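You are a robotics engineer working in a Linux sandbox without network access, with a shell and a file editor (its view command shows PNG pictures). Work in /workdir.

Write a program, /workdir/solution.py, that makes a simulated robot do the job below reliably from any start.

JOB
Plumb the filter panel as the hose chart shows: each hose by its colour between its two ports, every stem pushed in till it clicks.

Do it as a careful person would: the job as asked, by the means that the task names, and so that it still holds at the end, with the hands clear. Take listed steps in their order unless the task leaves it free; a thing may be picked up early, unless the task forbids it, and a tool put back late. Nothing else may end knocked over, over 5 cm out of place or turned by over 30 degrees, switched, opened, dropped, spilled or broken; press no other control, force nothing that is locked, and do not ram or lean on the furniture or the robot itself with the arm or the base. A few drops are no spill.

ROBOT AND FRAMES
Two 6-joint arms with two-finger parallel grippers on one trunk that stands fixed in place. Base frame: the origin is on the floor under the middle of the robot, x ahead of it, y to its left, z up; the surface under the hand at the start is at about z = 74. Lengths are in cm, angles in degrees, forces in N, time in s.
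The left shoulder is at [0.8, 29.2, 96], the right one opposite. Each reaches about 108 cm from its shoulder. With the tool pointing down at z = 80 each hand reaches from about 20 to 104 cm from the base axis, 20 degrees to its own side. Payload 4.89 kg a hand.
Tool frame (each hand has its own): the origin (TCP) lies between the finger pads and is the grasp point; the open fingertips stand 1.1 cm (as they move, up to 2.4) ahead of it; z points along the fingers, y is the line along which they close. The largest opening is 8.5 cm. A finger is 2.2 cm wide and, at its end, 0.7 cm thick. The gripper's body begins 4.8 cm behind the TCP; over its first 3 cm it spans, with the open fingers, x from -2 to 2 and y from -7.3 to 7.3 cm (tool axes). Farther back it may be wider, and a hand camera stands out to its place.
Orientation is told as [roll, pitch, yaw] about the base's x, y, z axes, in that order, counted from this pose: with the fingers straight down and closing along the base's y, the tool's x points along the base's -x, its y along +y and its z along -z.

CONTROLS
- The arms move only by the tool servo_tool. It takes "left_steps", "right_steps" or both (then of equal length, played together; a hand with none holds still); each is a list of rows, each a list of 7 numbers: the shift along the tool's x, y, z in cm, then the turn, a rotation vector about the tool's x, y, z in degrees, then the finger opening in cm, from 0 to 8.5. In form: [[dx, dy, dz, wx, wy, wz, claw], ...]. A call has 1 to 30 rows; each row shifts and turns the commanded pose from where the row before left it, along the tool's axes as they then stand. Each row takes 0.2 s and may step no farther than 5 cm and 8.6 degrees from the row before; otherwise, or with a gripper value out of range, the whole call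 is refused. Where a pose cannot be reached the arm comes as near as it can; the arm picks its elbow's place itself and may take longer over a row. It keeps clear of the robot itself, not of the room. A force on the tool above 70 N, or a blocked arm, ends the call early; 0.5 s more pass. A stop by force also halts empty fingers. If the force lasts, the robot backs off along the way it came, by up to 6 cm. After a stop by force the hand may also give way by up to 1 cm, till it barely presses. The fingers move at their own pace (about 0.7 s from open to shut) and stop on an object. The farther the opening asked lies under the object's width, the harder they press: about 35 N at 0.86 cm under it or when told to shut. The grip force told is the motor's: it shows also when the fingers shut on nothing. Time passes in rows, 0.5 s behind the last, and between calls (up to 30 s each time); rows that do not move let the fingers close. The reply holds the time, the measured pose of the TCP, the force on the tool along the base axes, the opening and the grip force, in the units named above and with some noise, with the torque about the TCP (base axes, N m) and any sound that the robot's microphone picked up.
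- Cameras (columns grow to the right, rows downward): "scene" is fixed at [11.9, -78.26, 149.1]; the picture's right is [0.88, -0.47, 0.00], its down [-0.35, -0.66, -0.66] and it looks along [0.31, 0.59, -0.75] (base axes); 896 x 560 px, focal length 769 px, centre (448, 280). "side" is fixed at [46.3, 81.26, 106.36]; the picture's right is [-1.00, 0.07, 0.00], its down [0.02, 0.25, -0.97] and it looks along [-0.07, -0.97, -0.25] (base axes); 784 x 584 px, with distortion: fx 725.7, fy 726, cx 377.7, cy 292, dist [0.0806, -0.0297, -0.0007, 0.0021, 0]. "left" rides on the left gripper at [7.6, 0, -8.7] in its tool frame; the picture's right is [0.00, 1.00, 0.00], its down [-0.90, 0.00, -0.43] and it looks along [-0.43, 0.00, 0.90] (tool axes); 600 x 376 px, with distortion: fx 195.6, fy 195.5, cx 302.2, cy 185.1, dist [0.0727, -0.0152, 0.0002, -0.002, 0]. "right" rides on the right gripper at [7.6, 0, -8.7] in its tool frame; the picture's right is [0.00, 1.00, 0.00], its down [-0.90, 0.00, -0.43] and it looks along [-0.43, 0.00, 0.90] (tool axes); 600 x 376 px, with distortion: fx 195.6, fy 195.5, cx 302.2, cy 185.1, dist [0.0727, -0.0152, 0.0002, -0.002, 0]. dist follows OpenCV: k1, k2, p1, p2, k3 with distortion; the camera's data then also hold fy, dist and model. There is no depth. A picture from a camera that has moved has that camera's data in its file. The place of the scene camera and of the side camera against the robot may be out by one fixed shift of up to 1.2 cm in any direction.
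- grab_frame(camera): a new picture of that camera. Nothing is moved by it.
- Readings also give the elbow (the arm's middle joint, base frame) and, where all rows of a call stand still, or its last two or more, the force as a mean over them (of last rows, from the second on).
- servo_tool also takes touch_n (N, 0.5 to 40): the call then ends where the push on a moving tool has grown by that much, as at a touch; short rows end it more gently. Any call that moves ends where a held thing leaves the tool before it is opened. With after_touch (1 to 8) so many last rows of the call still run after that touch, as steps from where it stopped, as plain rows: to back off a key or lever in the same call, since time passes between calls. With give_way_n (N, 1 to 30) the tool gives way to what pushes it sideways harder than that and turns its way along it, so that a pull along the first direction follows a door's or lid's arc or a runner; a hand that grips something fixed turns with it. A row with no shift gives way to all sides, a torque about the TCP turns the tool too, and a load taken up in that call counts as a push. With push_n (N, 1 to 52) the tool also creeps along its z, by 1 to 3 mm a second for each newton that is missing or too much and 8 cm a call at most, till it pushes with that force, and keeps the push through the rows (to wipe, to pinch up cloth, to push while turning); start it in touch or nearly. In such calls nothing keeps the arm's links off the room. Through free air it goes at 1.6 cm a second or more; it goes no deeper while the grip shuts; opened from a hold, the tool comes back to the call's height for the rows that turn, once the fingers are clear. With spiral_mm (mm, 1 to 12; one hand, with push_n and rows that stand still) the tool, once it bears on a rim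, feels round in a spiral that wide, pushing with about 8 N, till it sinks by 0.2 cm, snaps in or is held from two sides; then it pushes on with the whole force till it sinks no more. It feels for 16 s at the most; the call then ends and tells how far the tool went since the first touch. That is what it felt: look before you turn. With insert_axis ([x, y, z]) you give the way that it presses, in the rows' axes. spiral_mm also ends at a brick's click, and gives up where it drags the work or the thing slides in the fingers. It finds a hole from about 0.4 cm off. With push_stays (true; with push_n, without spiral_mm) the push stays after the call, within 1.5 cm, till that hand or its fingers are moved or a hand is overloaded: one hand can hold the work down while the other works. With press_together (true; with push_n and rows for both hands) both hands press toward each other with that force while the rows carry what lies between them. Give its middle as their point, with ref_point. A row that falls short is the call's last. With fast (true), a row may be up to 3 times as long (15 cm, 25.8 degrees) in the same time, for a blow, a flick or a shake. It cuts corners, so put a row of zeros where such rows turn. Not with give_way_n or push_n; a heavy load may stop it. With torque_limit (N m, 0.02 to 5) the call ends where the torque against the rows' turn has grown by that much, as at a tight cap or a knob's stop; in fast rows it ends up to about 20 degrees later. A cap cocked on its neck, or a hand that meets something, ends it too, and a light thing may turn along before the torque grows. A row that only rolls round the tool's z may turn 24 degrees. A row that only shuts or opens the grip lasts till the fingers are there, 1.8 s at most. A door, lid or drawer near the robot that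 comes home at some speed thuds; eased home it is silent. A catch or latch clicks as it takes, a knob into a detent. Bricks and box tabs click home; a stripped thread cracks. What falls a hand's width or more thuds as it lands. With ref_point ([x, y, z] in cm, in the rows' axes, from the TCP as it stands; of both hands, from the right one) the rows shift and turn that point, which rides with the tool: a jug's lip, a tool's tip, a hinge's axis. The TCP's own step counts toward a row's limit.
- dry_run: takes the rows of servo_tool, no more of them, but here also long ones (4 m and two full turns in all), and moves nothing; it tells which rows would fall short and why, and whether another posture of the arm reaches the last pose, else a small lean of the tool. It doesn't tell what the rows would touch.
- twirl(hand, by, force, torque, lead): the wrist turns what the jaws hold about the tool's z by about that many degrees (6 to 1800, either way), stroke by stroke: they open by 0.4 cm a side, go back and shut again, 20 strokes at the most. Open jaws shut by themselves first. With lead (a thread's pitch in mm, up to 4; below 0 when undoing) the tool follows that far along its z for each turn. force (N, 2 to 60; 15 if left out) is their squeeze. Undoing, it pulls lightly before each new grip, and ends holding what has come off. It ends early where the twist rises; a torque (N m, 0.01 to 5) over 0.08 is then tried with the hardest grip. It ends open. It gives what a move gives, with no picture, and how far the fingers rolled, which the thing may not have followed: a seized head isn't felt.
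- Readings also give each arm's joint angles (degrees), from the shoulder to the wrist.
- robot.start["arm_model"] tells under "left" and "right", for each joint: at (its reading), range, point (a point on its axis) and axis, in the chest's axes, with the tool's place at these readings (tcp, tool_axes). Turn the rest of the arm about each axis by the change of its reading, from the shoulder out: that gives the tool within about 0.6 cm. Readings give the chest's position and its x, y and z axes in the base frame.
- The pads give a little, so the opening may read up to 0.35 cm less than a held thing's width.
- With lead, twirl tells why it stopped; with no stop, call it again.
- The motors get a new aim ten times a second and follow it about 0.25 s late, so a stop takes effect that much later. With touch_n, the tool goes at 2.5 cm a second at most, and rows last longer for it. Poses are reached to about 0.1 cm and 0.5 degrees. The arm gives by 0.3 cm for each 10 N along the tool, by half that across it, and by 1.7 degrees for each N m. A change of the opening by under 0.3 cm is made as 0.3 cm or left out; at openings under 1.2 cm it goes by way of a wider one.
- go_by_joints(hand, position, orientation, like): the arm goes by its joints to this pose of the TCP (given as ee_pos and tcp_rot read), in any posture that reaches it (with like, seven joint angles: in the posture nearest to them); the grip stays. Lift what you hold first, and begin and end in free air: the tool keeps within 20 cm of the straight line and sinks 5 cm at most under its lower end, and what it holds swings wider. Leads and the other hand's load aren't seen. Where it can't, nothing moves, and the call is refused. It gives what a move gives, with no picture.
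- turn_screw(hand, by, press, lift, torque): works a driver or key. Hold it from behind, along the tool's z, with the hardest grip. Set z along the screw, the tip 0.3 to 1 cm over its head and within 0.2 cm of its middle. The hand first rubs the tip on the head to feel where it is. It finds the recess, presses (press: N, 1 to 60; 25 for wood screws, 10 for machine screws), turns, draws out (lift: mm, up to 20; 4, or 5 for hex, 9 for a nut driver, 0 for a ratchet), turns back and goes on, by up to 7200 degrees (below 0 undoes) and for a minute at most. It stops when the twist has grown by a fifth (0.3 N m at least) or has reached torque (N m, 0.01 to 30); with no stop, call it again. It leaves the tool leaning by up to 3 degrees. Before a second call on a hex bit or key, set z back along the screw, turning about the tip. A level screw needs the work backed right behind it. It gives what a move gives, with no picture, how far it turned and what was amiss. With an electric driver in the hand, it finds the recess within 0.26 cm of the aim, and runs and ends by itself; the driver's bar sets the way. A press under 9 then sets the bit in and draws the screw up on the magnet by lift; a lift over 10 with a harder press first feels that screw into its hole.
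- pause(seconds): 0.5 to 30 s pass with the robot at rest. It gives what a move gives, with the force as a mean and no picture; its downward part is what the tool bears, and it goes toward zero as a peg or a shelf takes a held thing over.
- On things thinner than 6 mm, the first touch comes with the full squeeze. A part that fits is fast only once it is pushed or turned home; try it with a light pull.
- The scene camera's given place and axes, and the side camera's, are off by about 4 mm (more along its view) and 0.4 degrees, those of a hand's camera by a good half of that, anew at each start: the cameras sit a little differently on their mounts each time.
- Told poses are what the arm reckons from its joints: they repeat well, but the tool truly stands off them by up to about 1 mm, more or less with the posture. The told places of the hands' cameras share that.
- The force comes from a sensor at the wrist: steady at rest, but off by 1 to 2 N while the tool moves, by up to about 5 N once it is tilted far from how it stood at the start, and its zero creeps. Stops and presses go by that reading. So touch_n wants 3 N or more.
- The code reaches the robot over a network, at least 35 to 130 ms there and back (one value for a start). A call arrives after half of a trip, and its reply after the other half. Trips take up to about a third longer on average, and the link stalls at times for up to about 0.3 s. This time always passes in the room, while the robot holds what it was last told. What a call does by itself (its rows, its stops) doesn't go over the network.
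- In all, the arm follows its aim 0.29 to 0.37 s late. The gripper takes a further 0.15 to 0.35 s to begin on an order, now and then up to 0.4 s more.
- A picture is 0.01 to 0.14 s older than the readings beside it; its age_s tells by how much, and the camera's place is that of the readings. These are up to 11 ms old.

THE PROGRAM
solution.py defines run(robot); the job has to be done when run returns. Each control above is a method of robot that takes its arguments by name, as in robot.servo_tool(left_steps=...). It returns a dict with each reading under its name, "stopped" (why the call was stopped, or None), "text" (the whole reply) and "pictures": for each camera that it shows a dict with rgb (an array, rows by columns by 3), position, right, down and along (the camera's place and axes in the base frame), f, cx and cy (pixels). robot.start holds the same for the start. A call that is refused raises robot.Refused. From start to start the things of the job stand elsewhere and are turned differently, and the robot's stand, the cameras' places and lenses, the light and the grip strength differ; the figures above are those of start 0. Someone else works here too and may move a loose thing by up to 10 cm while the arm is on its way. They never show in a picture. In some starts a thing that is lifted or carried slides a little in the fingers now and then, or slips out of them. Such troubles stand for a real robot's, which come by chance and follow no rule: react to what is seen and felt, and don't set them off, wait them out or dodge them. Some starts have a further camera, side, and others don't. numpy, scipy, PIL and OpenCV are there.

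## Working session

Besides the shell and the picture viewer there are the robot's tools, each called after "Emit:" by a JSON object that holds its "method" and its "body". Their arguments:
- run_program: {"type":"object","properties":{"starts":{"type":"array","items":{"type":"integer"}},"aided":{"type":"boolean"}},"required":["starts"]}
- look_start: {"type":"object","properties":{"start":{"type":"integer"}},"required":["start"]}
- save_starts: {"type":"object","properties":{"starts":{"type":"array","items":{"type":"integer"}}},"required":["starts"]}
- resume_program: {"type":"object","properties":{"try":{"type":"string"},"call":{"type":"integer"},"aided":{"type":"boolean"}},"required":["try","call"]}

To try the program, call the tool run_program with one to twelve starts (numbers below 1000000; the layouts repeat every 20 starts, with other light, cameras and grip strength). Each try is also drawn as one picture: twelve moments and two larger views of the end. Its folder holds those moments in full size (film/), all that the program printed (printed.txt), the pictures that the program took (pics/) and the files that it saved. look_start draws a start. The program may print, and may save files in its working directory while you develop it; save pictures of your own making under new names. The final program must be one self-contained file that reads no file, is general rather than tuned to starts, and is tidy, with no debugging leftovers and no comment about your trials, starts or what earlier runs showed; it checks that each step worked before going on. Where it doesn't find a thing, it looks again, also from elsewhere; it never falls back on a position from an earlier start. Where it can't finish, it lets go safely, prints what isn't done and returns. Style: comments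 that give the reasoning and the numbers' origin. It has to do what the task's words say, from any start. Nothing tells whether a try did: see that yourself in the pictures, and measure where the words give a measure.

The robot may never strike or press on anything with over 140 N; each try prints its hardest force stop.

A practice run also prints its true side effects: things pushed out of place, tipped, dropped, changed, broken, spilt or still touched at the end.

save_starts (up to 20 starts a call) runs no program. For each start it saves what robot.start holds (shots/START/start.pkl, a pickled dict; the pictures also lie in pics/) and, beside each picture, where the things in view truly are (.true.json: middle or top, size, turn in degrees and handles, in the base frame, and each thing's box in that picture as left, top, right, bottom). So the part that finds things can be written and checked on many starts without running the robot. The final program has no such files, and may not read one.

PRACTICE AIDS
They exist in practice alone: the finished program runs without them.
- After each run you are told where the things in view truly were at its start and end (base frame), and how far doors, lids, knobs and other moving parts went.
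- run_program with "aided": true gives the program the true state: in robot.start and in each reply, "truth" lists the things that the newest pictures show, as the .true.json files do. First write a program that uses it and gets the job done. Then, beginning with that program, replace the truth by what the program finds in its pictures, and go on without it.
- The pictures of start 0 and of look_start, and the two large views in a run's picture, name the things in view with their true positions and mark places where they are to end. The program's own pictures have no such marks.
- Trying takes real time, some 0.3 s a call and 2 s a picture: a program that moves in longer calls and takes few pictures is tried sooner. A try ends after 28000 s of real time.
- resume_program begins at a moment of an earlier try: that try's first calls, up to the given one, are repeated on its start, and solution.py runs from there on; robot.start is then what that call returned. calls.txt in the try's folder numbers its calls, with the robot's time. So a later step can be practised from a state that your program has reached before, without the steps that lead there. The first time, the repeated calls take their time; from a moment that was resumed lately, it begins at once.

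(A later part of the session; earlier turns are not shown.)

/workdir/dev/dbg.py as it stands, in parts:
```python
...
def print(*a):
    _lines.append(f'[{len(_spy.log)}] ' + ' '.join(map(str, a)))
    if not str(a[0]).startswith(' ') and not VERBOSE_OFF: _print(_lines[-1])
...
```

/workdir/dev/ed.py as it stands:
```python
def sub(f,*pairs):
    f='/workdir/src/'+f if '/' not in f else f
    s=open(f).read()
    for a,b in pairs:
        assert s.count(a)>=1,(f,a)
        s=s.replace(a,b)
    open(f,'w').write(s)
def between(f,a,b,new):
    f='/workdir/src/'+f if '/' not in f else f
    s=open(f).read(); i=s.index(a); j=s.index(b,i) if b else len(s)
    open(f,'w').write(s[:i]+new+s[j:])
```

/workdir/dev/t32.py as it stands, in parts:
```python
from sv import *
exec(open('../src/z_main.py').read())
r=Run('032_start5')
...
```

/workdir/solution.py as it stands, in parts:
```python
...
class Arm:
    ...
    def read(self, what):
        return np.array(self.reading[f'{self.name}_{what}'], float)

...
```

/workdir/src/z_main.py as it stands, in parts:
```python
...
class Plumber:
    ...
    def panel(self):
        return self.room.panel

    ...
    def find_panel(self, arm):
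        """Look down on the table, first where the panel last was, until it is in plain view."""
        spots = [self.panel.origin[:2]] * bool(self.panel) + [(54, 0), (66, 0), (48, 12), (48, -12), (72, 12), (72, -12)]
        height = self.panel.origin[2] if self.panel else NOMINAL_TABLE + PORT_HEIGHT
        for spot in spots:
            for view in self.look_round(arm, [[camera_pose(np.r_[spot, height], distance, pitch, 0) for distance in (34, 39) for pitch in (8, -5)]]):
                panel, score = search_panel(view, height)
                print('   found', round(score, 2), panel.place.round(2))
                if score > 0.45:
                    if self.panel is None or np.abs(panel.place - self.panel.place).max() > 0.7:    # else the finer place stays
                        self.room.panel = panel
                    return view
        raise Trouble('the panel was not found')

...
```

```bash
cd /workdir && cat src/f_room.py src/g_plugs.py src/h_hoses.py
```

```text
# ------------------------------------------------------------------------------------------- room for the hand to move
NO_LOAD = np.empty((0, 4))


def gripper_spheres(opening):
    """The gripper as spheres (x, y, z, radius) in the tool frame, after the robot's description and its pictures."""
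    half, tip = opening / 2, 2.4 - 1.3 * (opening / 8.5) ** 2
    side = [(x, half + 0.35, tip - back, 0.35) for x in (-0.75, 0.75) for back in (0.35, 1.4, 2.6)]
    side += [(0, half + 1.2, tip - 4.2, 1.2), (0, 0.6 * half + 3, -4, 1.4), (0, 0.2 * half + 4.9, -7, 1.6),
             (0, 0.5 * half + 1, -4.5, 2), (-4.3, 1, -9.7, 1.3), (-4.3, 1, -11.5, 1.3)]
    middle = [(0, 0, -7.5, 3), (0, 0, -12.5, 3.9), (0, 0, -16, 4), (0, 0, -20, 4.2), (8.1, 0, -10, 1.8), (5.5, 0, -11.5, 1.5)]
    return np.array(side + [(x, -y, z, r) for x, y, z, r in side] + middle)


def arch(a, b):
    """Points along a hose that rises from the ports a and b. It keeps its tight bend, so its legs lean together
    up to a height of 14 cm."""
    rise = np.linspace(0, 1, 16)[:, None]
    inward = 0.9 * np.clip(1.4 * rise - 0.4, 0, 1) ** 1.3
    return np.vstack([port + ((a + b) / 2 - port) * inward + 14 * UP * rise for port in (a, b)])


@dataclass
class Room:
    """What the hands must keep clear of."""
    arms: list
    panel: Panel = None
    chart: np.ndarray = None                        # middle of its lower edge and yaw
    standing: dict = field(default_factory=dict)    # link -> points along its hose, in the panel frame

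    def including(self, link, line):
        """The room as it would be with the link's hose along this line."""
        return replace(self, standing={**self.standing, link: self.panel.to_panel(line)})

    def distance(self, points):
        """From each point to the nearest obstacle. What is not yet located is assumed to fill all its likely room."""
        table = self.panel.table if self.panel else NOMINAL_TABLE
        distance = np.min([points[..., 2] - table, box_distance(points, (-50, -60, 0), (16, 60, 81)),        # own stand
                           box_distance(points, (-50, -25, 0), (9, 25, 104))], 0)                            # and trunk
        if self.panel is None:
            return np.minimum(distance, points[..., 2] - table - 22)
        local = self.panel.to_panel(points)
        if self.chart is None:
            distance = np.minimum(distance, box_distance(local, (19, -36, -9), (50, 36, 19)))
        else:
            across, upward = chart_points(self.chart, np.eye(2)) - self.chart[:3]
            on_sheet = (points - self.chart[:3]) @ np.c_[across, upward, np.cross(across, upward)]
            half, height = CHART_SIZE[0] / 2, CHART_SIZE[1]
            distance = np.minimum(distance, box_distance(on_sheet, (-half, -3, -0.5), (half, height, 14)))   # with its easel
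        distance = np.minimum(distance, box_distance(points - self.panel.origin, *STOCK_CORNER))
        plate = np.array([PLATE[0], PLATE[1], PLATE[2] - PORT_HEIGHT])
        distance = np.minimum(distance, box_distance(local, plate * [-1, -1, 2], plate))
        near = np.all(np.abs(local) < [22, 34, 26], -1)
        local, nearest = local[near], distance[near]
        for y, height, radius in CARTRIDGES:
            nearest = np.minimum(nearest, segment_distance(local, np.array([-5.8, y, height]), np.array([5.8, y, height])) - radius)
        beside_post = np.c_[cKDTree(PORT_GRID[:, :2]).query(local[:, :2])[0], local[:, 2]]
        nearest = np.minimum(nearest, box_distance(beside_post, (-POST_RADIUS, -PORT_HEIGHT), (POST_RADIUS, 0)))
        if self.standing:
            nearest = np.minimum(nearest, cKDTree(np.vstack(list(self.standing.values()))).query(local)[0] - 0.6)
        distance[near] = nearest
        return distance

    def gaps(self, arm, joints, load, opening):
        """For each row of joint angles, the room round each sphere of gripper, load, wrist and forearm.

        The room that the joints have left counts too, 4 degrees as 1 cm. A hose that is not held upright sags."""
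        tcp, axes, links, _ = arm.forward(joints)
        spheres = np.vstack([gripper_spheres(arm.opening if opening is None else opening), load])
        links = np.concatenate([links[:, 3:], (links[:, 2:3] + 3 * links[:, 3:4]) / 4, (links[:, 2:3] + links[:, 3:4]) / 2], 1)
        centres = np.concatenate([links, tcp[:, None] + spheres[:, :3] @ axes.transpose(0, 2, 1)], 1)
        other = self.arms[arm is self.arms[0]]
        distance = np.min([self.distance(centres)] + [segment_distance(centres, *link) - 11 for link in other.resting_links], 0)
        gaps = distance - np.r_[np.full(links.shape[1], 6.5), spheres[:, 3]]
        if len(load):
            gaps[:, -len(load):] -= 2 * np.linalg.norm((axes @ unit(load[0, :3] - load[1, :3]))[:, :2], axis=1, keepdims=True)
        downward = 80 - angle_between(axes[:, :, 2], -UP)
        return np.c_[gaps, np.c_[np.minimum(joints - arm.limits[:, 0], arm.limits[:, 1] - joints), downward] / 4]

    def pose_gaps(self, arm, poses, load, opening):
        joints, found = arm.inverse(poses)
        return np.where(found[:, None], self.gaps(arm, joints, load, opening), -99.)

    def clearance(self, arm, poses, load=NO_LOAD, opening=None):
        return self.pose_gaps(arm, poses, load, opening).min(1)

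    def crowding(self, arm, poses, load=NO_LOAD, opening=None):
        """A cost for each pose that grows as parts come within 2 cm of something; infinite for an overlap."""
        gaps = self.pose_gaps(arm, poses, load, opening)
        return np.where(gaps.min(1) > -0.3, np.sum(np.maximum(2 - gaps, 0) ** 2, 1), np.inf)

    def route(self, arm, goal, load=NO_LOAD):
        """A path of poses through free air to the goal, or None.

        The joints go straight from stop to stop. The stops lie above or behind both ends, and scattered between them.
        Legs are checked only when they are part of the shortest route so far. Each part has to keep 1 cm of room, or
        what it has at the ends; less than 3 cm costs extra."""
        ends = np.array([arm.pose, goal])
        stops = [shifted(pose, rise * UP - back * tool_axes(pose[3:])[:, 2]) for pose in ends
                 for rise, back in ((3, 0), (8, 0), (15, 0), (22, 0), (0, 5), (4, 8), (10, 12))]
        stops, found = arm.inverse(np.vstack([ends, stops]))
        if not found[:2].all():
            return None
        needed = np.minimum(self.gaps(arm, stops[:2], load, None).min(0) - 0.3, 1)
        random = np.random.default_rng(0)
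        stops = stops[found]
        pairs, share = stops[random.integers(len(stops), size=(2, 150))], random.random((150, 1))
        scattered = pairs[0] * share + pairs[1] * (1 - share) + random.normal(size=(150, 6)) * [10, 10, 14, 20, 20, 15]
        stops = np.vstack([stops, scattered[self.gaps(arm, scattered, load, None).min(1) > 3][:30]])
        costs = 2 + np.linalg.norm((stops[:, None] - stops) * [0.5, 0.5, 0.4, 0.2, 0.2, 0.15], axis=-1)
        legs = {}
        for _ in range(150):
            previous = dijkstra(costs, indices=0, return_predecessors=True)[1]
            chain = [1]
            while chain[0] > 0:
                chain.insert(0, previous[chain[0]])
            if chain[0] < 0:
                break
            fresh = [leg for leg in zip(chain, chain[1:]) if leg not in legs]
            if not fresh:
                return paced(arm, *(np.concatenate(part) for part in zip(*(legs[leg] for leg in zip(chain, chain[1:])))))
            for i, j in fresh:
                joints = np.linspace(stops[i], stops[j], 3 + int(costs[i, j] / 0.7))[1:]
                gaps = self.gaps(arm, joints, load, None)
                legs[i, j] = joints, gaps[:, :-7].min(1)
                costs[i, j] += 0.4 * np.sum(np.maximum(3 - legs[i, j][1], 0) ** 2) if np.all(gaps >= needed) else np.inf
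        return None


def paced(arm, joints, room):
    """The poses of the rows along a line of joint angles. The arm cuts corners at speed, so it is slow in tight places."""
    tcp, axes, _, _ = arm.forward(joints)
    turns = np.degrees(Rotation.from_matrix(axes[:-1].transpose(0, 2, 1) @ axes[1:]).magnitude())
    rows = np.maximum(np.linalg.norm(np.diff(tcp, axis=0), axis=1) / 4.4, turns / 7.5) / np.clip(0.35 + room[1:] / 8, 0.45, 1)
    rows = np.r_[0, np.cumsum(rows)]
    tcp, axes, _, _ = arm.forward(np.column_stack([np.interp(np.linspace(0, rows[-1], int(rows[-1]) + 2), rows, angles) for angles in joints.T]))
    return np.c_[tcp, tool_angles(axes)]

# ---------------------------------------------------------------------------------------------------- finding plugs
class Plug:
    """A plug's middle and its axis, which points toward the stem's tip."""

    def __init__(self, colour, middle, axis, score=0.):
        self.colour, self.middle, self.axis, self.score = colour, np.array(middle, float), unit(axis), score
        self.tip, self.root = self.middle + self.axis * PLUG_LENGTH / 2, self.middle - self.axis * PLUG_LENGTH / 2
        self.body = self.root + self.axis * BODY_LENGTH / 2


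# A plug's outline as points: place along the axis from its middle, place across it, the outward direction along and
# across, the radius of the round end that an oblique view adds there, and the part that the point belongs to.
SIDES, ENDS, TUBE, STEM, COLLAR = range(5)
SHOULDER = PLUG_LENGTH / 2 - STEM_LENGTH
BLUR = 0.05                             # a strong colour spreads this far over its edge in a picture
OUTLINE = np.array(
    [(s, side * BODY_RADIUS, 0, side, 0, SIDES) for s in (-1.75, -1.3, -0.8, -0.3, 0.15) for side in (-1, 1)]
    + [(s, side * 0.45, out, 0, 0.45, ENDS) for s, out in ((SHOULDER, 1), (-PLUG_LENGTH / 2, -1)) for side in (-1, 1)]
    + [(s, side * TUBE_RADIUS, 0, side, 0, TUBE) for s in (-2.7, -3.2) for side in (-1, 1)]
    + [(s, side * STEM_RADIUS, 0, side, 0, STEM) for s in (1.2, 1.7) for side in (-1, 1)]
    + [(PLUG_LENGTH / 2, 0, 1, 0, 0.25, STEM), (SHOULDER, 0, -1, 0, -0.2, COLLAR)])


def outline_contrast(views, colour, middles, axes, gap, all_show=False):
    """For each guess of a plug's pose, the mean step in tint across each part of its outline, over the views that
    show it. The tint is sampled this gap inside and outside the edge."""
    along, across, out_along, out_across, rim, part = OUTLINE.T
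    along, across = along + BLUR * out_along, across + BLUR * out_across
    weights = (part[:, None] == np.arange(5)) / np.bincount(part.astype(int))
    total, count = np.zeros((len(middles), 5)), np.zeros((len(middles), 1))
    for view in views:
        seen = view.shows(middles + 2 * axes) & view.shows(middles - 2 * axes) | all_show
        middle, axis = middles[seen, None], axes[seen, None]
        ray = unit(middle - view.centre)
        sideways = unit(np.cross(axis, ray))
        onward, slant = np.cross(ray, sideways), np.abs(np.sum(axis * ray, -1, keepdims=True))
        edge = middle + along[:, None] * axis + across[:, None] * sideways + (rim * out_along)[:, None] * slant * onward
        outward = gap * (out_along[:, None] * onward + out_across[:, None] * sideways)
        if seen.any():
            pairs = np.stack([edge - outward, edge + outward])
            inside, outside = np.concatenate([view.sample(view.tint(colour), pairs[:, :, part < STEM]),
                                              view.sample(view.tint('white'), pairs[:, :, part >= STEM])], 2)
            total[seen] += (inside - outside) @ weights
            count[seen] += 1
    return total / np.maximum(count, 1)


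def plug_likeness(contrast):
    """About 1 for a plug in plain view. It is low unless the body's sides and ends, collar and tube are all there."""
    needed = np.min(contrast[:, [SIDES, ENDS, COLLAR, TUBE]] * [1, 1.3, 1.2, 2.5], 1)
    return 0.5 * needed + contrast @ [0.1, 0.15, 0.05, 0.15, 0.05]


def fit_plug(views, guess, shift, turn, penalty=None):
    """Move a plug to where its outline fits the views best, going from coarse edges to fine ones.

    shift and turn are the spreads of the search along and about the base's axes; penalty weighs unlikely poses."""
    gaps = np.r_[np.full(3, 0.32), np.linspace(0.3, 0.13, 9)]
    views = [view for view in views if view.shows(guess.tip) and view.shows(guess.root)]     # the same ones for all poses

    def moved(offsets):
        return guess.middle + offsets[..., :3], Rotation.from_rotvec(offsets[..., 3:], degrees=True).apply(guess.axis)

    def fit(offsets, number):
        contrast = outline_contrast(views, guess.colour, *moved(offsets), gaps[number], True)
        return contrast @ [1, 0.4, 0.3, 0.15, 0] - (penalty(*moved(offsets)) if penalty else 0)

    middle, axis = moved(climb(fit, np.r_[np.ones(3) * shift, np.ones(3) * turn], len(gaps)))
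    score = plug_likeness(outline_contrast(views, guess.colour, middle[None], axis[None], 0.32, True))[0]
    return Plug(guess.colour, middle, axis, score)


def plug_rise(views, colour, mouth):
    """How far a plug in a port stands above its seat, or None if the port has none.

    The body's sides and the tube together show 0.5 or more where there is a plug, and 0.2 at most where there is none."""
    views = [view for view in views if view.shows(mouth) and view.shows(mouth + 4 * UP)]
    plug = fit_plug(views, Plug(colour, mouth + (SHOULDER + 0.3) * UP, -UP), np.array([0.1, 0.1, 0.3]), 1)
    sides = outline_contrast(views, colour, plug.middle[None], plug.axis[None], 0.22, True)[0, SIDES]
    tube = tube_likeness(views, colour, plug.root + np.linspace(0.8, 2.4, 5)[:, None] * UP, -plug.axis).mean()
    rise = plug.middle - SHOULDER * UP - mouth
    return rise[2] if sides + tube > 0.38 and np.linalg.norm(rise[:2]) < 0.6 and -0.7 < rise[2] < STEM_LENGTH else None


def mean_seen(views, points, measure):
    """The mean of measure(view) over the views that show each point; 0 where none does."""
    seen = np.array([view.shows(points) for view in views])
    return np.sum(seen * np.array([measure(view) for view in views]), 0) / np.maximum(seen.sum(0), 1)


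def search_plugs(views, colour, places, axes, penalty, most):
    """The plugs of a colour whose bodies are at some of the places with about one of the axes, best first.

    A patch of the colour as thick as a body, with something much whiter a stem's distance away, is worth a full test."""
    def thickness(view):
        width = 2 * BODY_RADIUS * view.focal[0] / np.median(np.linalg.norm(places - view.centre, axis=1))
        core = cv2.erode(cv2.GaussianBlur(view.tint(colour), (0, 0), width / 8), np.ones((max(int(width / 3), 1),) * 2))
        return np.minimum(view.sample(cv2.morphologyEx(core, cv2.MORPH_TOPHAT, np.ones((int(3.5 * width) | 1,) * 2)), places), 0.8)

    def stem_contrast(view):
        body, stem, tube = view.sample(view.tint('white'), bodies + np.array([0, 2.1, -2.1])[:, None, None] * axes)
        return np.minimum(stem - np.maximum(body, tube), 0.8)

    thick = mean_seen(views, places, thickness)
    spots = np.argsort(-thick)[:min(np.sum(thick > 0.3), 12000)]
    if len(spots) == 0:
        return []
    bodies, thick, axes = np.repeat(places[spots], len(axes), 0), np.repeat(thick[spots], len(axes)), np.tile(axes, (len(spots), 1))
    promising = np.argsort(-mean_seen(views, bodies, stem_contrast) - thick)
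    promising = promising[first_in_cell(bodies[promising] / 1.2, 50)][:15000]      # large dark patches must not crowd plugs out
    bodies, axes = bodies[promising], axes[promising]
    middles = bodies + axes * STEM_LENGTH / 2
    score = plug_likeness(outline_contrast(views, colour, middles, axes, 0.32))
    plugs = []
    for _ in range(most):
        best = score.argmax()
        if score[best] < 0.3:
            break
        plug = fit_plug(views, Plug(colour, middles[best], axes[best]), 0.25, 7, penalty)
        score[np.linalg.norm(bodies - bodies[best], axis=1) < 1] = 0
        score[segment_distance(bodies, plug.root, plug.middle) < 1] = 0
        if plug.score > 0.3 and all(np.linalg.norm(plug.body - other.body) > 1.1 for other in plugs):
            plugs.append(plug)
    return sorted(plugs, key=lambda plug: -plug.score)


# ---------------------------------------------------------------------------------------------------- finding hoses
HALF_STEPS = 24
TRACE_STEP = TUBE_LENGTH / 2 / HALF_STEPS
BEND = 8 + HALF_STEPS                   # the number of the point in the middle of a hose's line


class Hose:
    """A loose hose: its plugs and the middle line of its tube from the first plug's root on. With one plug only, it is
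    the half that could be followed from there."""

    def __init__(self, plugs, tube, score):
        self.plugs, self.tube, self.score, self.colour = plugs, tube, score, plugs[0].colour
        ends = [np.linspace(plug.tip, plug.root, 8) for plug in plugs]
        self.line = np.vstack([ends[0], tube] + [end[::-1] for end in ends[1:]])
        radii = [STEM_RADIUS] * 3 + [BODY_RADIUS] * 5
        self.radii = np.array(radii + [TUBE_RADIUS] * len(tube) + radii[::-1] * (len(plugs) - 1))
        self.turning = np.sum(wrapped(np.diff(azimuth(np.diff(tube, axis=0)))))     # to the left, from the first plug
        self.mouth = np.mean([plug.tip for plug in plugs], 0)                       # the U's open end
        self.forward = unit((self.mouth - self.line[BEND]) * [1, 1, 0])

    def inside(self, points):
        """How deep the points reach into the U, seen from above."""
        return max(cv2.pointPolygonTest(self.line[:, :2].astype(np.float32), (x, y), True) for x, y, _ in points.tolist())

    def burden(self, hoses):
        """For each point of the line, how likely it is that a hose lies across it. Heights are known to about 0.4 cm."""
        likely = np.zeros(len(self.line))
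        for hose in hoses:
            offsets = hose.line - self.line[:, None]
            crossing = np.linalg.norm(offsets[..., :2], axis=-1) < self.radii[:, None] + hose.radii - 0.17
            if hose is self:
                crossing = np.triu(crossing, 15) | np.tril(crossing, -15)
            elif len(self.plugs) == len(hose.plugs) == 2 and max(self.inside(hose.line), hose.inside(self.line)) < 0.4:
                continue                # they only touch
            likely = np.maximum(likely, np.max(crossing * np.clip(0.6 + offsets[..., 2], 0, 1), 1))
        return likely


def tube_likeness(views, colour, points, directions):
    """Up to 1 where a tube runs through the points in these directions. One view alone cannot vouch for that."""
    total, count = np.zeros(len(points)), np.zeros(len(points))
    for view in views:
        sideways = unit(np.cross(directions, points - view.centre))
        tint = view.sample(view.streaks(colour), points + np.array([0, -0.2, 0.2, -0.65, 0.65])[:, None, None] * sideways)
        seen = view.shows(points)
        total += seen * np.minimum([0.4, 0.3, 0.3, -0.2, -0.2] @ tint, 1)
        count += seen
    return (total + 0.2 * np.maximum(2 - count, 0)) / np.maximum(count, 2)


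def trace_tube(views, plug, table, ceiling, steps):
    """Follow the tube from a plug's root (beam search in space; it bends smoothly, and it rests on the table if it can,
    and at any rate under the ceiling).

    Returns the likely paths, best first, with their last directions and their mean scores."""
    turns = np.radians([(a, b) for a in (-26, -16, -7, 0, 7, 16, 26) for b in (-9, 0, 9)])
    stiffness = turns ** 2 @ [0.8, 1.5]
    paths, directions, scores = plug.root[None, None], -plug.axis[None], np.zeros(1)
    for _ in range(steps):
        left = unit(np.cross(UP, directions + [1e-6, 0, 0]))
        directions = unit(directions[:, None] + turns[:, :1] * left[:, None]
                          + turns[:, 1:] * np.cross(directions, left)[:, None]).reshape(-1, 3)
        points = np.repeat(paths[:, -1], len(turns), 0) + TRACE_STEP * directions
        height = points[:, 2] - table - TUBE_RADIUS
        scores = ((scores[:, None] - stiffness).ravel() + tube_likeness(views, plug.colour, points, directions)
                  - 0.02 * np.clip(height, 0, 2) - np.maximum(-height, 0) - 0.2 * np.maximum(points[:, 2] - ceiling, 0))
        kept = np.argsort(-scores)[:np.sum(scores > scores.max() - 5)]
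        kept = kept[first_in_cell(np.c_[points / 0.35, directions / 0.25][kept], 1)]
        kept = kept[first_in_cell(np.c_[points[:, :2], 2 * directions[:, :2]][kept], 5)][:400]    # one branch must not crowd others out
        paths = np.concatenate([paths[kept // len(turns)], points[kept, None]], 1)
        directions, scores = directions[kept], scores[kept]
    return paths, directions, scores / steps


def hose_candidates(views, colour, places, table):
    """The hoses of one colour that may lie at some of the places: pairs of plugs whose traces meet head on, and the
    halves traced from clear plugs."""
    def unrest(middles, axes):          # most plugs lie flat on the table, and none lies under it
        height = middles[:, 2] - 0.8 * axes[:, 2] - table - BODY_RADIUS
        return 0.1 * np.abs(height) + 0.5 * np.maximum(-height, 0) + 0.3 * np.abs(axes[:, 2])

    plugs = [plug for plug in search_plugs(views, colour, places, heading(np.arange(0., 360, 15)), unrest, 12) if plug.score > 0.5]
    halves = [(plug, *trace_tube(views, plug, table, places[:, 2].max() + 3, HALF_STEPS)) for plug in plugs]
    hoses = [Hose([plug], paths[0], scores[0]) for plug, paths, _, scores in halves if plug.score > 0.7 and scores[0] > 0.5]
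    for (plug, paths, directions, scores), (other, others, backward, other_scores) in combinations(halves, 2):
        miss = np.linalg.norm(paths[:, None, -1] - others[:, -1], axis=-1) + angle_between(directions[:, None], -backward) / 60
        rating = np.where(miss < 2, (scores[:, None] + other_scores) / 2 - 0.1 * miss, 0)
        i, j = np.unravel_index(rating.argmax(), rating.shape)
        if rating[i, j] > 0.38:
            hoses.append(Hose([plug, other], np.vstack([paths[i, :-1], (paths[i, -1] + others[j, -1]) / 2, others[j, -2::-1]]), rating[i, j]))
    return hoses


def search_hoses(views, places, table):
    """The hoses at these places. Whole and clear ones come first; one that shares a stem with another, or mostly runs
    along another, is that one or its shadow seen a second time."""
    hoses = []
    for hose in sorted([hose for colour in COLOURS for hose in hose_candidates(views, colour, places, table)],
                       key=lambda hose: -len(hose.plugs) - hose.score - 0.3 * min(plug.score for plug in hose.plugs)):
        if not any(np.linalg.norm(plug.tip - end.tip) < 1.1 for other in hoses for end in other.plugs for plug in hose.plugs):
            if not hoses or np.mean(cKDTree(np.vstack([other.line for other in hoses])).query(hose.line)[0] < 0.7) < 0.6:
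                hoses.append(hose)
    return hoses


def search_hanging(views, guess, anchor, seated, table):
    """The free plug of a hose that is seated at the anchor, and how sure that is (about 1 in plain view).

    It is nearly always close to the guess, but it may have been pushed aside. A real plug has its tube rising from it.
    seated are the mouths of the ports that have a plug, which must not be mistaken for it."""
    def oddness(middles, axes):
        miss = np.sum(((middles - guess.middle) / [0.8, 0.8, 0.5]) ** 2, -1) + (angle_between(axes, guess.axis) / 8) ** 2
        return 0.25 * miss / (miss + 4) + (ports.query(middles[..., :2])[0] < 1.1)

    ports = cKDTree(seated[:, :2])
    places = np.vstack([level_grid(anchor + UP * z, (7, 7), 0.25).reshape(-1, 3) for z in np.arange(-3.5, 3.5, 0.3)])
    places = places[ports.query(places[:, :2])[0] > 1.3]
    axes = unit(np.vstack([-UP] + [heading(np.arange(0., 360, 45)) * lean - UP for lean in (0.2, 0.45)]))
    plugs = [fit_plug(views, guess, 0.3, 4, oddness), *search_plugs(views, guess.colour, places, axes, oddness, 6)]
    ratings = [(plug.score + trace_tube(views, plug, table, np.inf, 12)[2][0]) / 2 - oddness(plug.middle, plug.axis) for plug in plugs]
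    print('   cands', [(round(float(r), 2), round(float(p.score), 2), (p.middle - guess.middle).round(1).tolist()) for r, p in zip(ratings, plugs)][:4])
    return plugs[int(np.argmax(ratings))], max(ratings)
```

```bash
cd /workdir && cat src/i_plans.py; cat dev/dbg.py; cat dev/seats.py; cat build.sh
```

```text
# ----------------------------------------------------------------------------------------------------------- planning
OPEN = 3.0                              # leaves 0.8 cm on each side of a plug, and passes the other plug 4 cm away
PAD_WIDTH = 2.2
LAYING_ROOM = (-9, 23.5), (21, 53)      # the table beside the panel, in the panel frame with y outward
PAD_CORNER = np.array([-1.1, 0., 2.4])  # the corner of the closed finger pads that is farthest from the camera
# A hose with one plug upright, measured in pictures: (outward, upward) from that plug's shoulder to the other's tip.
HANGING = np.array([(0, 1.3), (0, 2.6), (0.1, 4), (0.2, 5.4), (0.4, 6.8), (0.6, 8.2), (0.9, 9.6), (1.2, 11), (1.6, 12.3),
                    (2.3, 13.5), (3.4, 14.2), (4.7, 14), (5.7, 13.1), (6.2, 11.8), (6.3, 10.4), (6, 9), (5.6, 7.6), (5.2, 6.2),
                    (4.7, 4.8), (4.2, 3.4), (3.7, 2), (3.3, 0.7), (3.1, -0.3), (2.9, -1.35), (2.7, -2.4), (2.5, -3.4)])
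OWN_LEG = 10                            # so many of these points lie above the upright plug


class Hold:
    """How a plug sits in the fingers: its tip, its axis and the side that the hand is on, in the tool frame.

    The fingers lie at a slant to the plug, so that the tube passes the gripper's body. The pads reach depth past the
    plug's axis; 0.55 cm just clears the table. They leave so much of its length free, which clears the port."""

    def __init__(self, slant=33., depth=0.55, free=2.):
        self.slant, self.depth, self.free = slant, depth, free
        sine, cosine = np.sin(np.radians(slant)), np.cos(np.radians(slant))
        self.axis, self.side = np.array([sine, 0., cosine]), np.array([cosine, 0., -sine])
        self.tip = PAD_CORNER + (free + PAD_WIDTH * sine) * self.axis + depth * self.side

    def corrected(self, tip, slant):
        """The hold with the plug's tip at this point of the tool frame, and the plug pivoted to this slant."""
        hold = Hold(slant)
        hold.tip = tip
        return hold

    def pose(self, tip, axis, side):
        """The hand's pose with the plug's tip and axis as given and the hand toward that side of it."""
        across = unit(np.cross(axis, side))
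        angles = tool_angles(np.c_[axis, np.cross(across, axis), across] @ [self.axis, self.side, np.cross(self.axis, self.side)])
        return pose_with(self.tip, tip, angles)

    def upright(self, tip, yaw):
        """The pose with the plug pointing down. The hand then leans toward the azimuth yaw + 180."""
        return self.pose(tip, -UP, -heading(yaw))

    def load(self, hang):
        """The hose as spheres, with its other plug toward the tool's +y (hang 1) or -y (hang -1)."""
        line = self.tip - (HANGING[:, 1:] + STEM_LENGTH) * self.axis + HANGING[:, :1] * [0, hang, 0]
        return np.c_[line, np.where(np.abs(HANGING[:, 1]) < 2, BODY_RADIUS, TUBE_RADIUS) + 0.3]


DEEP_HOLD = Hold(depth=1.1, free=2.2)   # for a hanging plug, where no table is in the pads' way


def hanging_line(anchor, out):
    return anchor + HANGING[:, :1] * out + HANGING[:, 1:] * UP


def hanging_plug(colour, anchor, out):
    root, _, middle, _, tip = hanging_line(anchor, out)[-5:]
    return Plug(colour, middle, tip - root)


class Link:
    """One line of the chart, and the ports of it that have their plug."""

    def __init__(self, colour, *ports):
        self.colour, self.ports, self.seated = colour, ports, []
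        self.out = heading(0.)          # the side to which the hose's free end hangs
        self.failures = self.shifts = 0
        self.random = np.random.default_rng(0)

    def __str__(self):
        return f'{self.colour} hose {self.ports[0]} - {self.ports[1]}'

    def other(self, port):
        return self.ports[self.ports[0] == port]

    def whim(self, count=None):
        """Random costs that grow with the failures, so that what has failed is not tried the same way again."""
        return 8 * self.failures * self.random.random(count)


class Grasp:
    """A way to take a loose hose: by a plug, or by a piece of its tube that is treated as one."""

    def __init__(self, hose, plug, hold):
        self.hose, self.plug, self.hold = hose, plug, hold
        self.radius = BODY_RADIUS if plug in hose.plugs else TUBE_RADIUS
        self.pose = hold.pose(plug.tip, plug.axis, UP)

    def cost(self, room, arm, hoses):
        """Cost and finger opening; the cost is infinite if something is in the way."""
        points, radii = np.vstack([hose.line for hose in hoses]), np.concatenate([hose.radii for hose in hoses])
        own = np.concatenate([np.full(len(hose.line), hose is self.hose) for hose in hoses])
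        others = ~own | (segment_distance(points, self.plug.tip, self.plug.root - 3 * self.plug.axis) > 0.8)
        for opening in 2 * self.radius + np.array([1.6, 0.8]):
            spheres = np.vstack([gripper_spheres(width) for width in np.linspace(2 * self.radius, opening, 3)])
            gaps = np.linalg.norm(point_of(self.pose, spheres[:, :3])[:, None] - points[others], axis=-1) - spheres[:, 3:] - radii[others]
            if (gap := gaps.min(initial=1)) > 0.15:
                crowding = room.crowding(arm, [shifted(self.pose, rise * UP) for rise in (0, 5, 9)], opening=opening).sum()
                far_side = arm.side * room.panel.to_panel(self.plug.middle)[1] < 0
                return crowding + 10 * (2.6 + 2 * self.radius - opening - gap) + 5 * far_side, opening
        return np.inf, OPEN

    def load(self):
        return np.c_[(self.hose.line - self.pose[:3]) @ tool_axes(self.pose[3:]), self.hose.radii + 0.3][::2]

    def upending(self, room, arm):
        """The poses, as far as there is room, that stand the hose on its open end, so that what hangs on it slides off."""
        across, poses = np.cross(UP, self.hose.forward), []
        for angle in (20, 40, 60, 75):
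            turn = Rotation.from_rotvec(across * angle, degrees=True).as_matrix()
            poses.append(np.r_[self.hose.mouth + turn @ (self.pose[:3] - self.hose.mouth) + (1 + angle / 30) * UP,
                               tool_angles(turn @ tool_axes(self.pose[3:]))])
        return poses[:np.cumprod(room.clearance(arm, poses, opening=2 * self.radius) > 0.5).sum()]


def grasps_to_shift(hose, table):
    """Ways to lift a hose aside, each with the number of its place along the hose's line. A tube is so thin that only
    upright fingers get round it on the table."""
    for number, plug in zip((5, len(hose.line) - 6), hose.plugs):
        for slant in (33, 55, 75, 90):
            yield number, Grasp(hose, plug, Hold(slant))
    for number in range(12, len(hose.tube) + 4, 3):
        point, axis = hose.line[number], unit((hose.line[number + 1] - hose.line[number - 1]) * [1, 1, 0])
        point = np.r_[point[:2], max(point[2] - 0.35, table + TUBE_RADIUS)]
        for way in (axis, -axis):
            yield number, Grasp(hose, Plug(hose.colour, point + way, way), Hold(90, 0.15))


def plan_shift(room, arms, link, hoses):
    """The arm, grasp, opening and upending poses with which to lay a hose aside so that one for the link comes free.

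    A hose that lies across the held leg would be caught on the hand; one across the other leg slides off."""
    wanted = [hose for hose in hoses if hose.colour == link.colour]
    near = cKDTree(np.vstack([hose.line for hose in wanted]))
    options = []
    for hose in [hose for hose in hoses if near.query(hose.line)[0].min() < 2]:
        burden = hose.burden(hoses)
        crossed = burden.max() > 0.1
        for number, grasp in grasps_to_shift(hose, room.panel.table):
            caught = burden[min(number, BEND - 3):max(number, BEND + 3) + 1].max()
            for arm in arms:
                cost, opening = grasp.cost(room, arm, hoses)
                if cost < np.inf:
                    poses = grasp.upending(room, arm) if crossed else []
                    cost = (0.2 * cost + 20 * caught + 8 * burden.max() - 2 * len(poses) + 8 * crossed + 6 * (hose not in wanted)
                            + 5 * (grasp.radius < BODY_RADIUS) + 3 * (len(hose.plugs) < 2) + link.whim())
                    options.append((cost, arm, grasp, opening, poses))
    if not options:
        raise Trouble('no hose can be got hold of')
    return min(options, key=lambda option: option[0])[1:]


def plan_laying(room, arm, grasp, hoses):
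    """Hand poses that lay the held hose beside the panel, best first: clear of the others, and easy to take again."""
    hose, plug, panel = grasp.hose, grasp.plug, room.panel
    others = cKDTree(np.vstack([other.line[:, :2] for other in hoses if other is not hose] + [np.zeros(2)]))
    middle = (hose.mouth + hose.line[BEND]) / 2

    def laid(hold, plug, radius, turn, spot):
        axis, centre = unit(turn @ plug.axis * [1, 1, 0]), turn @ (plug.middle - middle) + spot
        return hold.pose(np.r_[centre[:2], panel.table + radius + 0.1] + axis * PLUG_LENGTH / 2, axis, UP)

    options = []
    for x, y, aside in product(np.arange(-5, 18, 2.), (33, 39, 45), (-70, -35, 0, 35, 70)):
        spot = panel.to_base([x, y * arm.side, 0])
        turn = about_z(panel.yaw - 90 * arm.side + aside - azimuth(hose.forward))
        line = (hose.line - middle) @ turn.T * [1, 1, 0] + np.r_[spot[:2], panel.table + 3]
        if box_distance(panel.to_panel(line)[:, :2] * [1, arm.side], *LAYING_ROOM).max() < 0 and room.distance(line).min() > 2.5:
            cost = 3 * max(5 - others.query(line[:, :2])[0].min(), 0) ** 2 + (aside / 35) ** 2
            options.append((cost, laid(grasp.hold, plug, grasp.radius, turn, spot), laid(Hold(), hose.plugs[0], BODY_RADIUS, turn, spot)))
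    if not options:
        return [grasp.pose]
    costs, poses, retakes = map(np.array, zip(*options))
    costs += 0.3 * room.crowding(arm, poses, opening=OPEN) + 0.3 * np.minimum(room.crowding(arm, retakes, opening=OPEN), 200)
    return [poses[i] for i in np.argsort(costs)[:4] if costs[i] < np.inf] + [grasp.pose]


def way_off(pose, hold):
    """The poses through which the open hand leaves a seated plug: up its tube, then away from it."""
    side = tool_axes(pose[3:]) @ hold.side
    return [shifted(pose, 2 * UP + 0.5 * side), shifted(pose, 4 * UP + 4.5 * side)]


def seat_costs(room, arm, hold, port, yaws):
    """For each yaw, how crowded the hand is as it seats a plug in the port and leaves it."""
    poses = [hold.upright(room.panel.port(port) - UP * STEM_LENGTH, yaw) for yaw in yaws]
    return room.crowding(arm, [[pose, way_off(pose, hold)[1]][k] for pose in poses for k in (0, 1)], opening=OPEN).reshape(-1, 2) @ [1, 0.3]


def before_grasp(grasp, distance):
    """The pose from which the fingers slide along their length round a plug."""
    return shifted(grasp, -distance * tool_axes(grasp[3:])[:, 2])


def plan_second_end(room, arm, link, plug, port):
    """How to bring the plug that hangs from this port to the link's other one: cost, grasp and carrying poses.

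    The plug is taken from outside and swung round the seated one, and the hand turns along to spare the hose a twist."""
    anchor, goal = room.panel.port(port), room.panel.port(link.other(port))
    hold, out, onward = DEEP_HOLD, plug.tip - anchor, goal - anchor
    room = room.including(link, hanging_line(anchor, 0 * UP)[:OWN_LEG])
    grasps = np.array([hold.pose(plug.tip, plug.axis, heading(azimuth(out) + aside)) for aside in np.arange(-75, 76, 15)])
    grasp_costs = room.crowding(arm, [before_grasp(grasp, distance) for grasp in grasps for distance in (0, 2, 6)], opening=OPEN)
    grasp_costs = grasp_costs.reshape(-1, 3) @ [1, 0.5, 0.5] + np.linspace(-2, 2, 11) ** 2 + link.whim(11)
    yaws = np.arange(-180., 180, 15)
    seating = seat_costs(room, arm, hold, link.other(port), yaws)
    options = []
    for i in np.argsort(grasp_costs)[:3]:
        for swing in (azimuth(onward) - azimuth(out)) % 360 + np.array([0, -360]):
            twists = wrapped(yaws - grasps[i, 5] - 0.65 * swing)
            costs = grasp_costs[i] + seating + (twists / 30) ** 2 + (swing / 90) ** 2
            for j in [j for j in np.argsort(costs)[:2] if costs[j] < np.inf]:
                reach = np.linspace(np.linalg.norm(out[:2]) + 1, np.linalg.norm(onward), 9) + 2 * np.sin(np.linspace(0, np.pi, 9))
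                tips = anchor + reach[:, None] * heading(azimuth(out) + np.linspace(0, swing, 9)) + np.linspace(2.5, 4, 9)[:, None] * UP
                turns = np.linspace(0, 0.65 * swing + twists[j], 9)
                options.append((costs[j], grasps[i], [hold.upright(tip, yaw) for tip, yaw in zip(tips, grasps[i, 5] + turns)]))
    if not options:
        return np.inf, None, None
    poses = np.vstack([[grasp, *carry] for _, grasp, carry in options])
    carrying = room.crowding(arm, poses, hold.load(0)[:4], 2 * BODY_RADIUS).reshape(-1, 10)[:, 1:].mean(1)
    carrying[np.abs(np.diff(arm.inverse(poses)[0][:, 5].reshape(-1, 10))).max(1) > 180] = np.inf        # through the wrist's stop
    return min([(cost + extra, grasp, carry) for (cost, grasp, carry), extra in zip(options, carrying)], key=lambda plan: plan[0])


def plan_first_end(room, arms, link, hold):
    """The ways to seat a hose's first plug as (cost, arm, hang, port, yaw), cheapest first. The other plug must hang
    freely, and one of the arms must be able to take it from there to its port."""
    ways = []
    yaws = room.panel.yaw + np.arange(-150., 151, 15)
    for port in link.ports:
        anchor = room.panel.port(port)
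        poses = [hold.upright(anchor + UP * rise, yaw) for yaw in yaws for rise in (-STEM_LENGTH, 3, 8)]
        leaving = {arm: 0.3 * seat_costs(room, arm, hold, port, yaws) for arm in arms}
        for hang in (1, -1):
            costs = {arm: room.crowding(arm, poses, hold.load(hang), OPEN).reshape(-1, 3).sum(1) + leaving[arm] for arm in arms}
            for i in [i for i in np.argsort(np.min(list(costs.values()), 0))[:6] if any(costs[arm][i] < np.inf for arm in arms)]:
                hanging = hanging_plug(link.colour, anchor, heading(yaws[i] + 90 * hang))
                second = min(plan_second_end(room, arm, link, hanging, port)[0] for arm in arms)
                ways += [(costs[arm][i] + second, arm, hang, port, yaws[i]) for arm in arms]
    return sorted([way for way in ways if way[0] < np.inf], key=lambda way: way[0])


def plan_views(room, arm, link, port, target, count):
    """Poses that show a plug at or beside a port from well different sides, with nothing before it and little right
    behind it."""
    yaws = np.arange(-180., 180, 15)
    poses = np.array([camera_pose(target, distance, pitch, yaw) for yaw in yaws for pitch in (-28, -40, -52) for distance in (22, 28)])
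    rays = unit(target - np.array([point_of(pose, CAMERA) for pose in poses]))
    without = room.including(link, hanging_line(room.panel.port(port), 0 * UP)[:OWN_LEG])
    before, behind = (without.distance(target + rays[:, None] * steps[:, None]).min(1) for steps in (np.arange(-16., -1), np.arange(1., 4.5, 0.7)))
    costs = (room.crowding(arm, poses) + 10 * np.maximum(1.5 - before, 0) ** 2 + 2 * np.maximum(1 - behind, 0) ** 2
             + np.tile([0, 1], len(poses) // 2) + ((arm.inverse(poses)[0][:, 5] - arm.read('joint angles')[-1]) / 150) ** 2 + 9 * (room.clearance(arm, poses) < 1.5))
    for _ in range(count):
        best = costs.argmin()
        if costs[best] < np.inf:
            yield poses[best]
        costs += (np.maximum(75 - angle_between(rays, rays[best]), 0) / 20) ** 2


import pickle, time, sys, traceback
_run = run
class Spy:
    """Logs every call; keeps the truth away from the program."""
    def __init__(s, robot):
        s.r, s.log, s.Refused = robot, [], robot.Refused
        s.start = {k: v for k, v in robot.start.items() if k != 'truth'}
    def __getattr__(s, name):
        def call(**k):
            rep = getattr(s.r, name)(**k)
            f = sys._getframe(1); chain = []
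            while f and f.f_code.co_name != 'run':
                if not f.f_code.co_name.startswith('<') and f.f_code.co_name not in ('servo', 'follow', 'move', '_go2', 'lean'): chain.append(f.f_code.co_name)
                f = f.f_back
            e = {a: b for a, b in rep.items() if a not in ('pictures', 'text')}
            e.update(call=name, args=k, chain='/'.join(chain[::-1][1:]), n=len(s.log) + 1, real=time.time())
            if name == 'grab_frame': e['pic'] = {a: b for a, b in rep['pictures'][k['camera']].items() if a != 'rgb'}
            s.log.append(e)
            return {a: b for a, b in rep.items() if a != 'truth'}
        return call
_made = []
_init = Plumber.__init__
def _init2(self, robot): _init(self, robot); _made.append(self)
Plumber.__init__ = _init2
_fails = []
_go = Plumber.go
def _go2(self, arm, pose, load=NO_LOAD):
    t = time.time(); ok = _go(self, arm, pose, load)
    if not ok: _fails.append(dict(n=len(_spy.log), arm=arm.name, start=arm.pose, goal=pose, load=load, opening=arm.opening, standing=list(self.room.standing.values())))
    return ok
Plumber.go = _go2
_check = Plumber.check_hold
def check_hold(self, arm, radius=BODY_RADIUS):
    if sys._getframe(1).f_code.co_name != 'seat': arm.look()
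    _check(self, arm, radius)
Plumber.check_hold = check_hold
np.set_printoptions(suppress=True, linewidth=200)
_print = print
_lines = []
def print(*a):
    _lines.append(f'[{len(_spy.log)}] ' + ' '.join(map(str, a)))
    if not str(a[0]).startswith(' ') and not VERBOSE_OFF: _print(_lines[-1])
VERBOSE_OFF = True
def run(robot):
    global _spy
    _spy = spy = Spy(robot); t = time.time()
    try: _run(spy)
    except Exception as e:
        _lines.append(traceback.format_exc()); _print('CRASH', len(spy.log), repr(e)[:200])
    finally:
        p = _made[0]
        pickle.dump(dict(log=spy.log, start={k: v for k, v in robot.start.items() if k != 'pictures'}, mounts={a.name: a.mount for a in p.arms},
                         panel=p.panel and p.panel.place, chart=p.room.chart, fails=_fails), open('log.pkl', 'wb'))
        open('lines.txt', 'w').write('\n'.join(_lines) + '\n'); _print('real', round(time.time() - t))
from logs import *
import sys
def inhand(r,e,last,h,hold):
    pose=r.pose(last,h); A=tool_axes(pose[3:]); mid=point_of(pose,hold.tip-2.1*hold.axis)
    T=[t for t in e.get('truth',[]) if 'plug' in t['name'] and np.linalg.norm(np.array(t['centre'])-mid)<2]
    if not T: return '(-)'
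    t=min(T,key=lambda t:np.linalg.norm(np.array(t['centre'])-mid)); d=(np.array(t['centre'])-mid)@A
    return f"({d@hold.axis:+.1f} {d@hold.side:+.1f} {d[1]:+.1f} {t['tilt']}°)"
brief='-a' not in sys.argv
for name in [a for a in sys.argv[1:] if a[0]!='-']:
    r=Run(name); L=open(r.dir+'/lines.txt').read().split('\n'); 
    lines=['']; last=None
    for e in r.log:
        if 'pic' not in e and e['call']!='dry_run': last=e
        c=e['chain']
        if 'pic' in e and ('/take/' in c or c.endswith('seat/look')):
            h=e['args']['camera']; hold=DEEP_HOLD if 'second' in c else Hold()
            if '/take/' in c and 'push_home' not in c: lines.append(f"{e['n']:4d} {h[0]} {'B' if 'second' in c else 'A'}")
            lines[-1]+=' '+inhand(r,e,last,h,hold)
        if 'pop' in str(e.get('heard')) or 'thud' in str(e.get('heard')): lines[-1]+=f" !{e['heard']}@{e['n']}"
        for l in L:
            if l.startswith(f"[{e['n']}] "):
                w=l.split(']',1)[1]
                if w.split()[0] in ('feel','push','rim'): lines[-1]+=' '+w.split()[0][0]+'['+' '.join(w[w.index('[')+1:w.index(']')].split())+']'+('*' if 'snap' in w else '')
                if w[1]!=' ': lines[-1]+=f" !{e['n']}"+l.split(':',1)[-1][:70]
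    print(name, 'grip', max(e.get('left_gripper_force',0) for e in r.log), 'clicks', sum(l.count('*') for l in lines), 't', [e['t'] for e in r.log if 't' in e][-1])
    for l in lines:
        if l and (not brief or '!' in l or l.count(' r[')>1 or l.count(' p[')!=1): print(l)
#!/bin/bash
# build.sh [extra files]: library (+ main unless extra files are given) -> solution.py
cd /workdir
cat src/[a-y]_*.py > dev/lib.py
if [ $# -gt 0 ]; then cat dev/lib.py "$@" > solution.py; else cat dev/lib.py src/z_*.py > solution.py; fi
python3 -m py_compile solution.py && wc -l solution.py
```

```bash
cd /workdir && python3 - <<'E'
import sys; sys.path.insert(0,'dev')
from ed import *
sub('src/z_main.py',("[self.panel.origin[:2]] * bool(self.panel) + [(54","([self.panel.origin[:2]] if self.panel else []) + [(54"))
E
./build.sh src/z_main.py dev/dbg.py
# cheap static check for undefined names
python3 - <<'E'
import ast,builtins,symtable
src=open('/workdir/solution.py').read()
top=symtable.symtable(src,'s','exec')
g={s.get_name() for s in top.get_symbols() if s.is_assigned() or s.is_imported() or s.is_namespace()}|set(dir(builtins))|{'_spy'}
def walk(t):
    for s in t.get_symbols():
        if s.is_global() and s.is_referenced() and s.get_name() not in g: print('undefined',t.get_name(),s.get_name())
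    for c in t.get_children(): walk(c)
walk(top); print('ok')
E
```

```text
1660 solution.py
ok
```

Emit:
{"method": "run_program", "body": {"starts": [5,1], "aided": true}}

```text
start 5: the program ran to its end; ended at 1220 s after 800 calls; force stops 0; side effects: none; picture: runs/034_start5/film.png
truly, at the start (base frame, cm): red hose middle [35.6, 29.4, 74.4]; red hose plug middle [38.1, 20.7, 74.7], turned -154.0 degrees; red hose plug middle [41.6, 22.6, 74.7], turned -154.0 degrees; yellow hose middle [49.2, 29.3, 74.4]; yellow hose plug middle [46.1, 20.7, 74.7], turned -1.0 degrees; yellow hose plug middle [50.1, 20.2, 74.7], turned 167.0 degrees; yellow hose middle [70.7, 18.7, 75.0]; yellow hose plug middle [69.0, 10.0, 74.7], turned 0.0 degrees; yellow hose plug middle [73.0, 9.8, 74.7], turned -177.0 degrees; yellow hose middle [70.0, 27.6, 74.4]; yellow hose plug middle [68.9, 18.6, 74.7], turned 9.0 degrees; yellow hose plug middle [72.9, 19.0, 74.7], turned 2.0 degrees; blue hose middle [41.3, -45.3, 74.4]; blue hose plug middle [41.2, -36.2, 74.7], turned 8.0 degrees; blue hose plug middle [45.1, -37.0, 74.7], turned 140.0 degrees; blue hose middle [51.4, -46.3, 74.4]
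truly, at the end (base frame, cm): red hose middle [51.2, 4.2, 90.1]; red hose plug middle [56.9, 2.3, 81.7], turned 115.0 degrees; red hose plug middle [45.3, 7.3, 81.7], turned 163.0 degrees; yellow hose middle [51.6, -0.3, 89.8]; yellow hose plug middle [57.4, -3.7, 81.7], turned -141.0 degrees; yellow hose plug middle [45.8, 1.3, 81.7], turned 127.0 degrees; yellow hose middle [52.7, -11.7, 89.6]; yellow hose plug middle [58.4, -15.7, 81.7], turned -122.0 degrees; yellow hose plug middle [46.8, -10.6, 81.7], turned 149.0 degrees; yellow hose middle [53.0, -6.4, 89.4]; yellow hose plug middle [57.9, -9.7, 81.7], turned -9.0 degrees; yellow hose plug middle [46.3, -4.6, 81.7], turned -126.0 degrees; blue hose middle [53.7, -24.7, 90.3]; blue hose plug middle [59.4, -27.6, 81.7], turned 78.0 degrees; blue hose plug middle [47.8, -22.6, 81.7], turned 69.0 degrees; blue hose middle [56.1, -18.1, 89.8]
real 1408

start 1: the program ran to its end; ended at 1052 s after 700 calls; force stops 0; side effects: none; picture: runs/034_start1/film.png
truly, at the start (base frame, cm): red hose middle [29.6, 20.4, 74.4]; red hose plug middle [32.9, 11.8, 74.7], turned -146.0 degrees; red hose plug middle [36.2, 14.0, 74.7], turned -148.0 degrees; yellow hose middle [45.7, 34.2, 74.4]; yellow hose plug middle [42.4, 25.7, 74.7], turned 10.0 degrees; yellow hose plug middle [46.3, 25.1, 74.7], turned 163.0 degrees; yellow hose middle [56.3, 35.6, 75.1]; yellow hose plug middle [47.7, 32.7, 75.3], turned -74.0 degrees; yellow hose plug middle [49.2, 29.9, 74.7], turned -64.0 degrees; yellow hose middle [59.5, 36.6, 74.7]; yellow hose plug middle [66.7, 32.0, 75.0], turned 35.0 degrees; yellow hose plug middle [65.3, 30.2, 74.7], turned 35.0 degrees; blue hose middle [41.4,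 -40.3, 74.4]; blue hose plug middle [38.2, -31.7, 74.7], turned 16.0 degrees; blue hose plug middle [42.1, -31.1, 74.7], turned 75.0 degrees; blue hose middle [48.2, -42.0, 74.4]
truly, at the end (base frame, cm): red hose middle [55.8, 10.4, 90.3]; red hose plug middle [50.5, 14.0, 81.7], turned -131.0 degrees; red hose plug middle [60.7, 6.5, 81.7], turned -138.0 degrees; yellow hose middle [54.9, 5.2, 89.8]; yellow hose plug middle [59.8, 0.5, 81.7], turned -148.0 degrees; yellow hose plug middle [49.6, 8.0, 81.7], turned 108.0 degrees; yellow hose middle [54.9, -1.1, 89.2]; yellow hose plug middle [59.0, -5.4, 81.7], turned -36.0 degrees; yellow hose plug middle [48.8, 2.1, 81.7], turned -147.0 degrees; yellow hose middle [53.0, -6.8, 89.8]; yellow hose plug middle [47.9, -3.9, 81.7], turned -51.0 degrees; yellow hose plug middle [58.1, -11.3, 81.7], turned 24.0 degrees; blue hose middle [55.4, -13.1, 89.9]; blue hose plug middle [52.6, -10.6, 81.7], turned -68.0 degrees; blue hose plug middle [57.3, -17.3, 81.7], turned 49.0 degrees; blue hose middle [51.6, -19.1, 90.3]
real 1250
```

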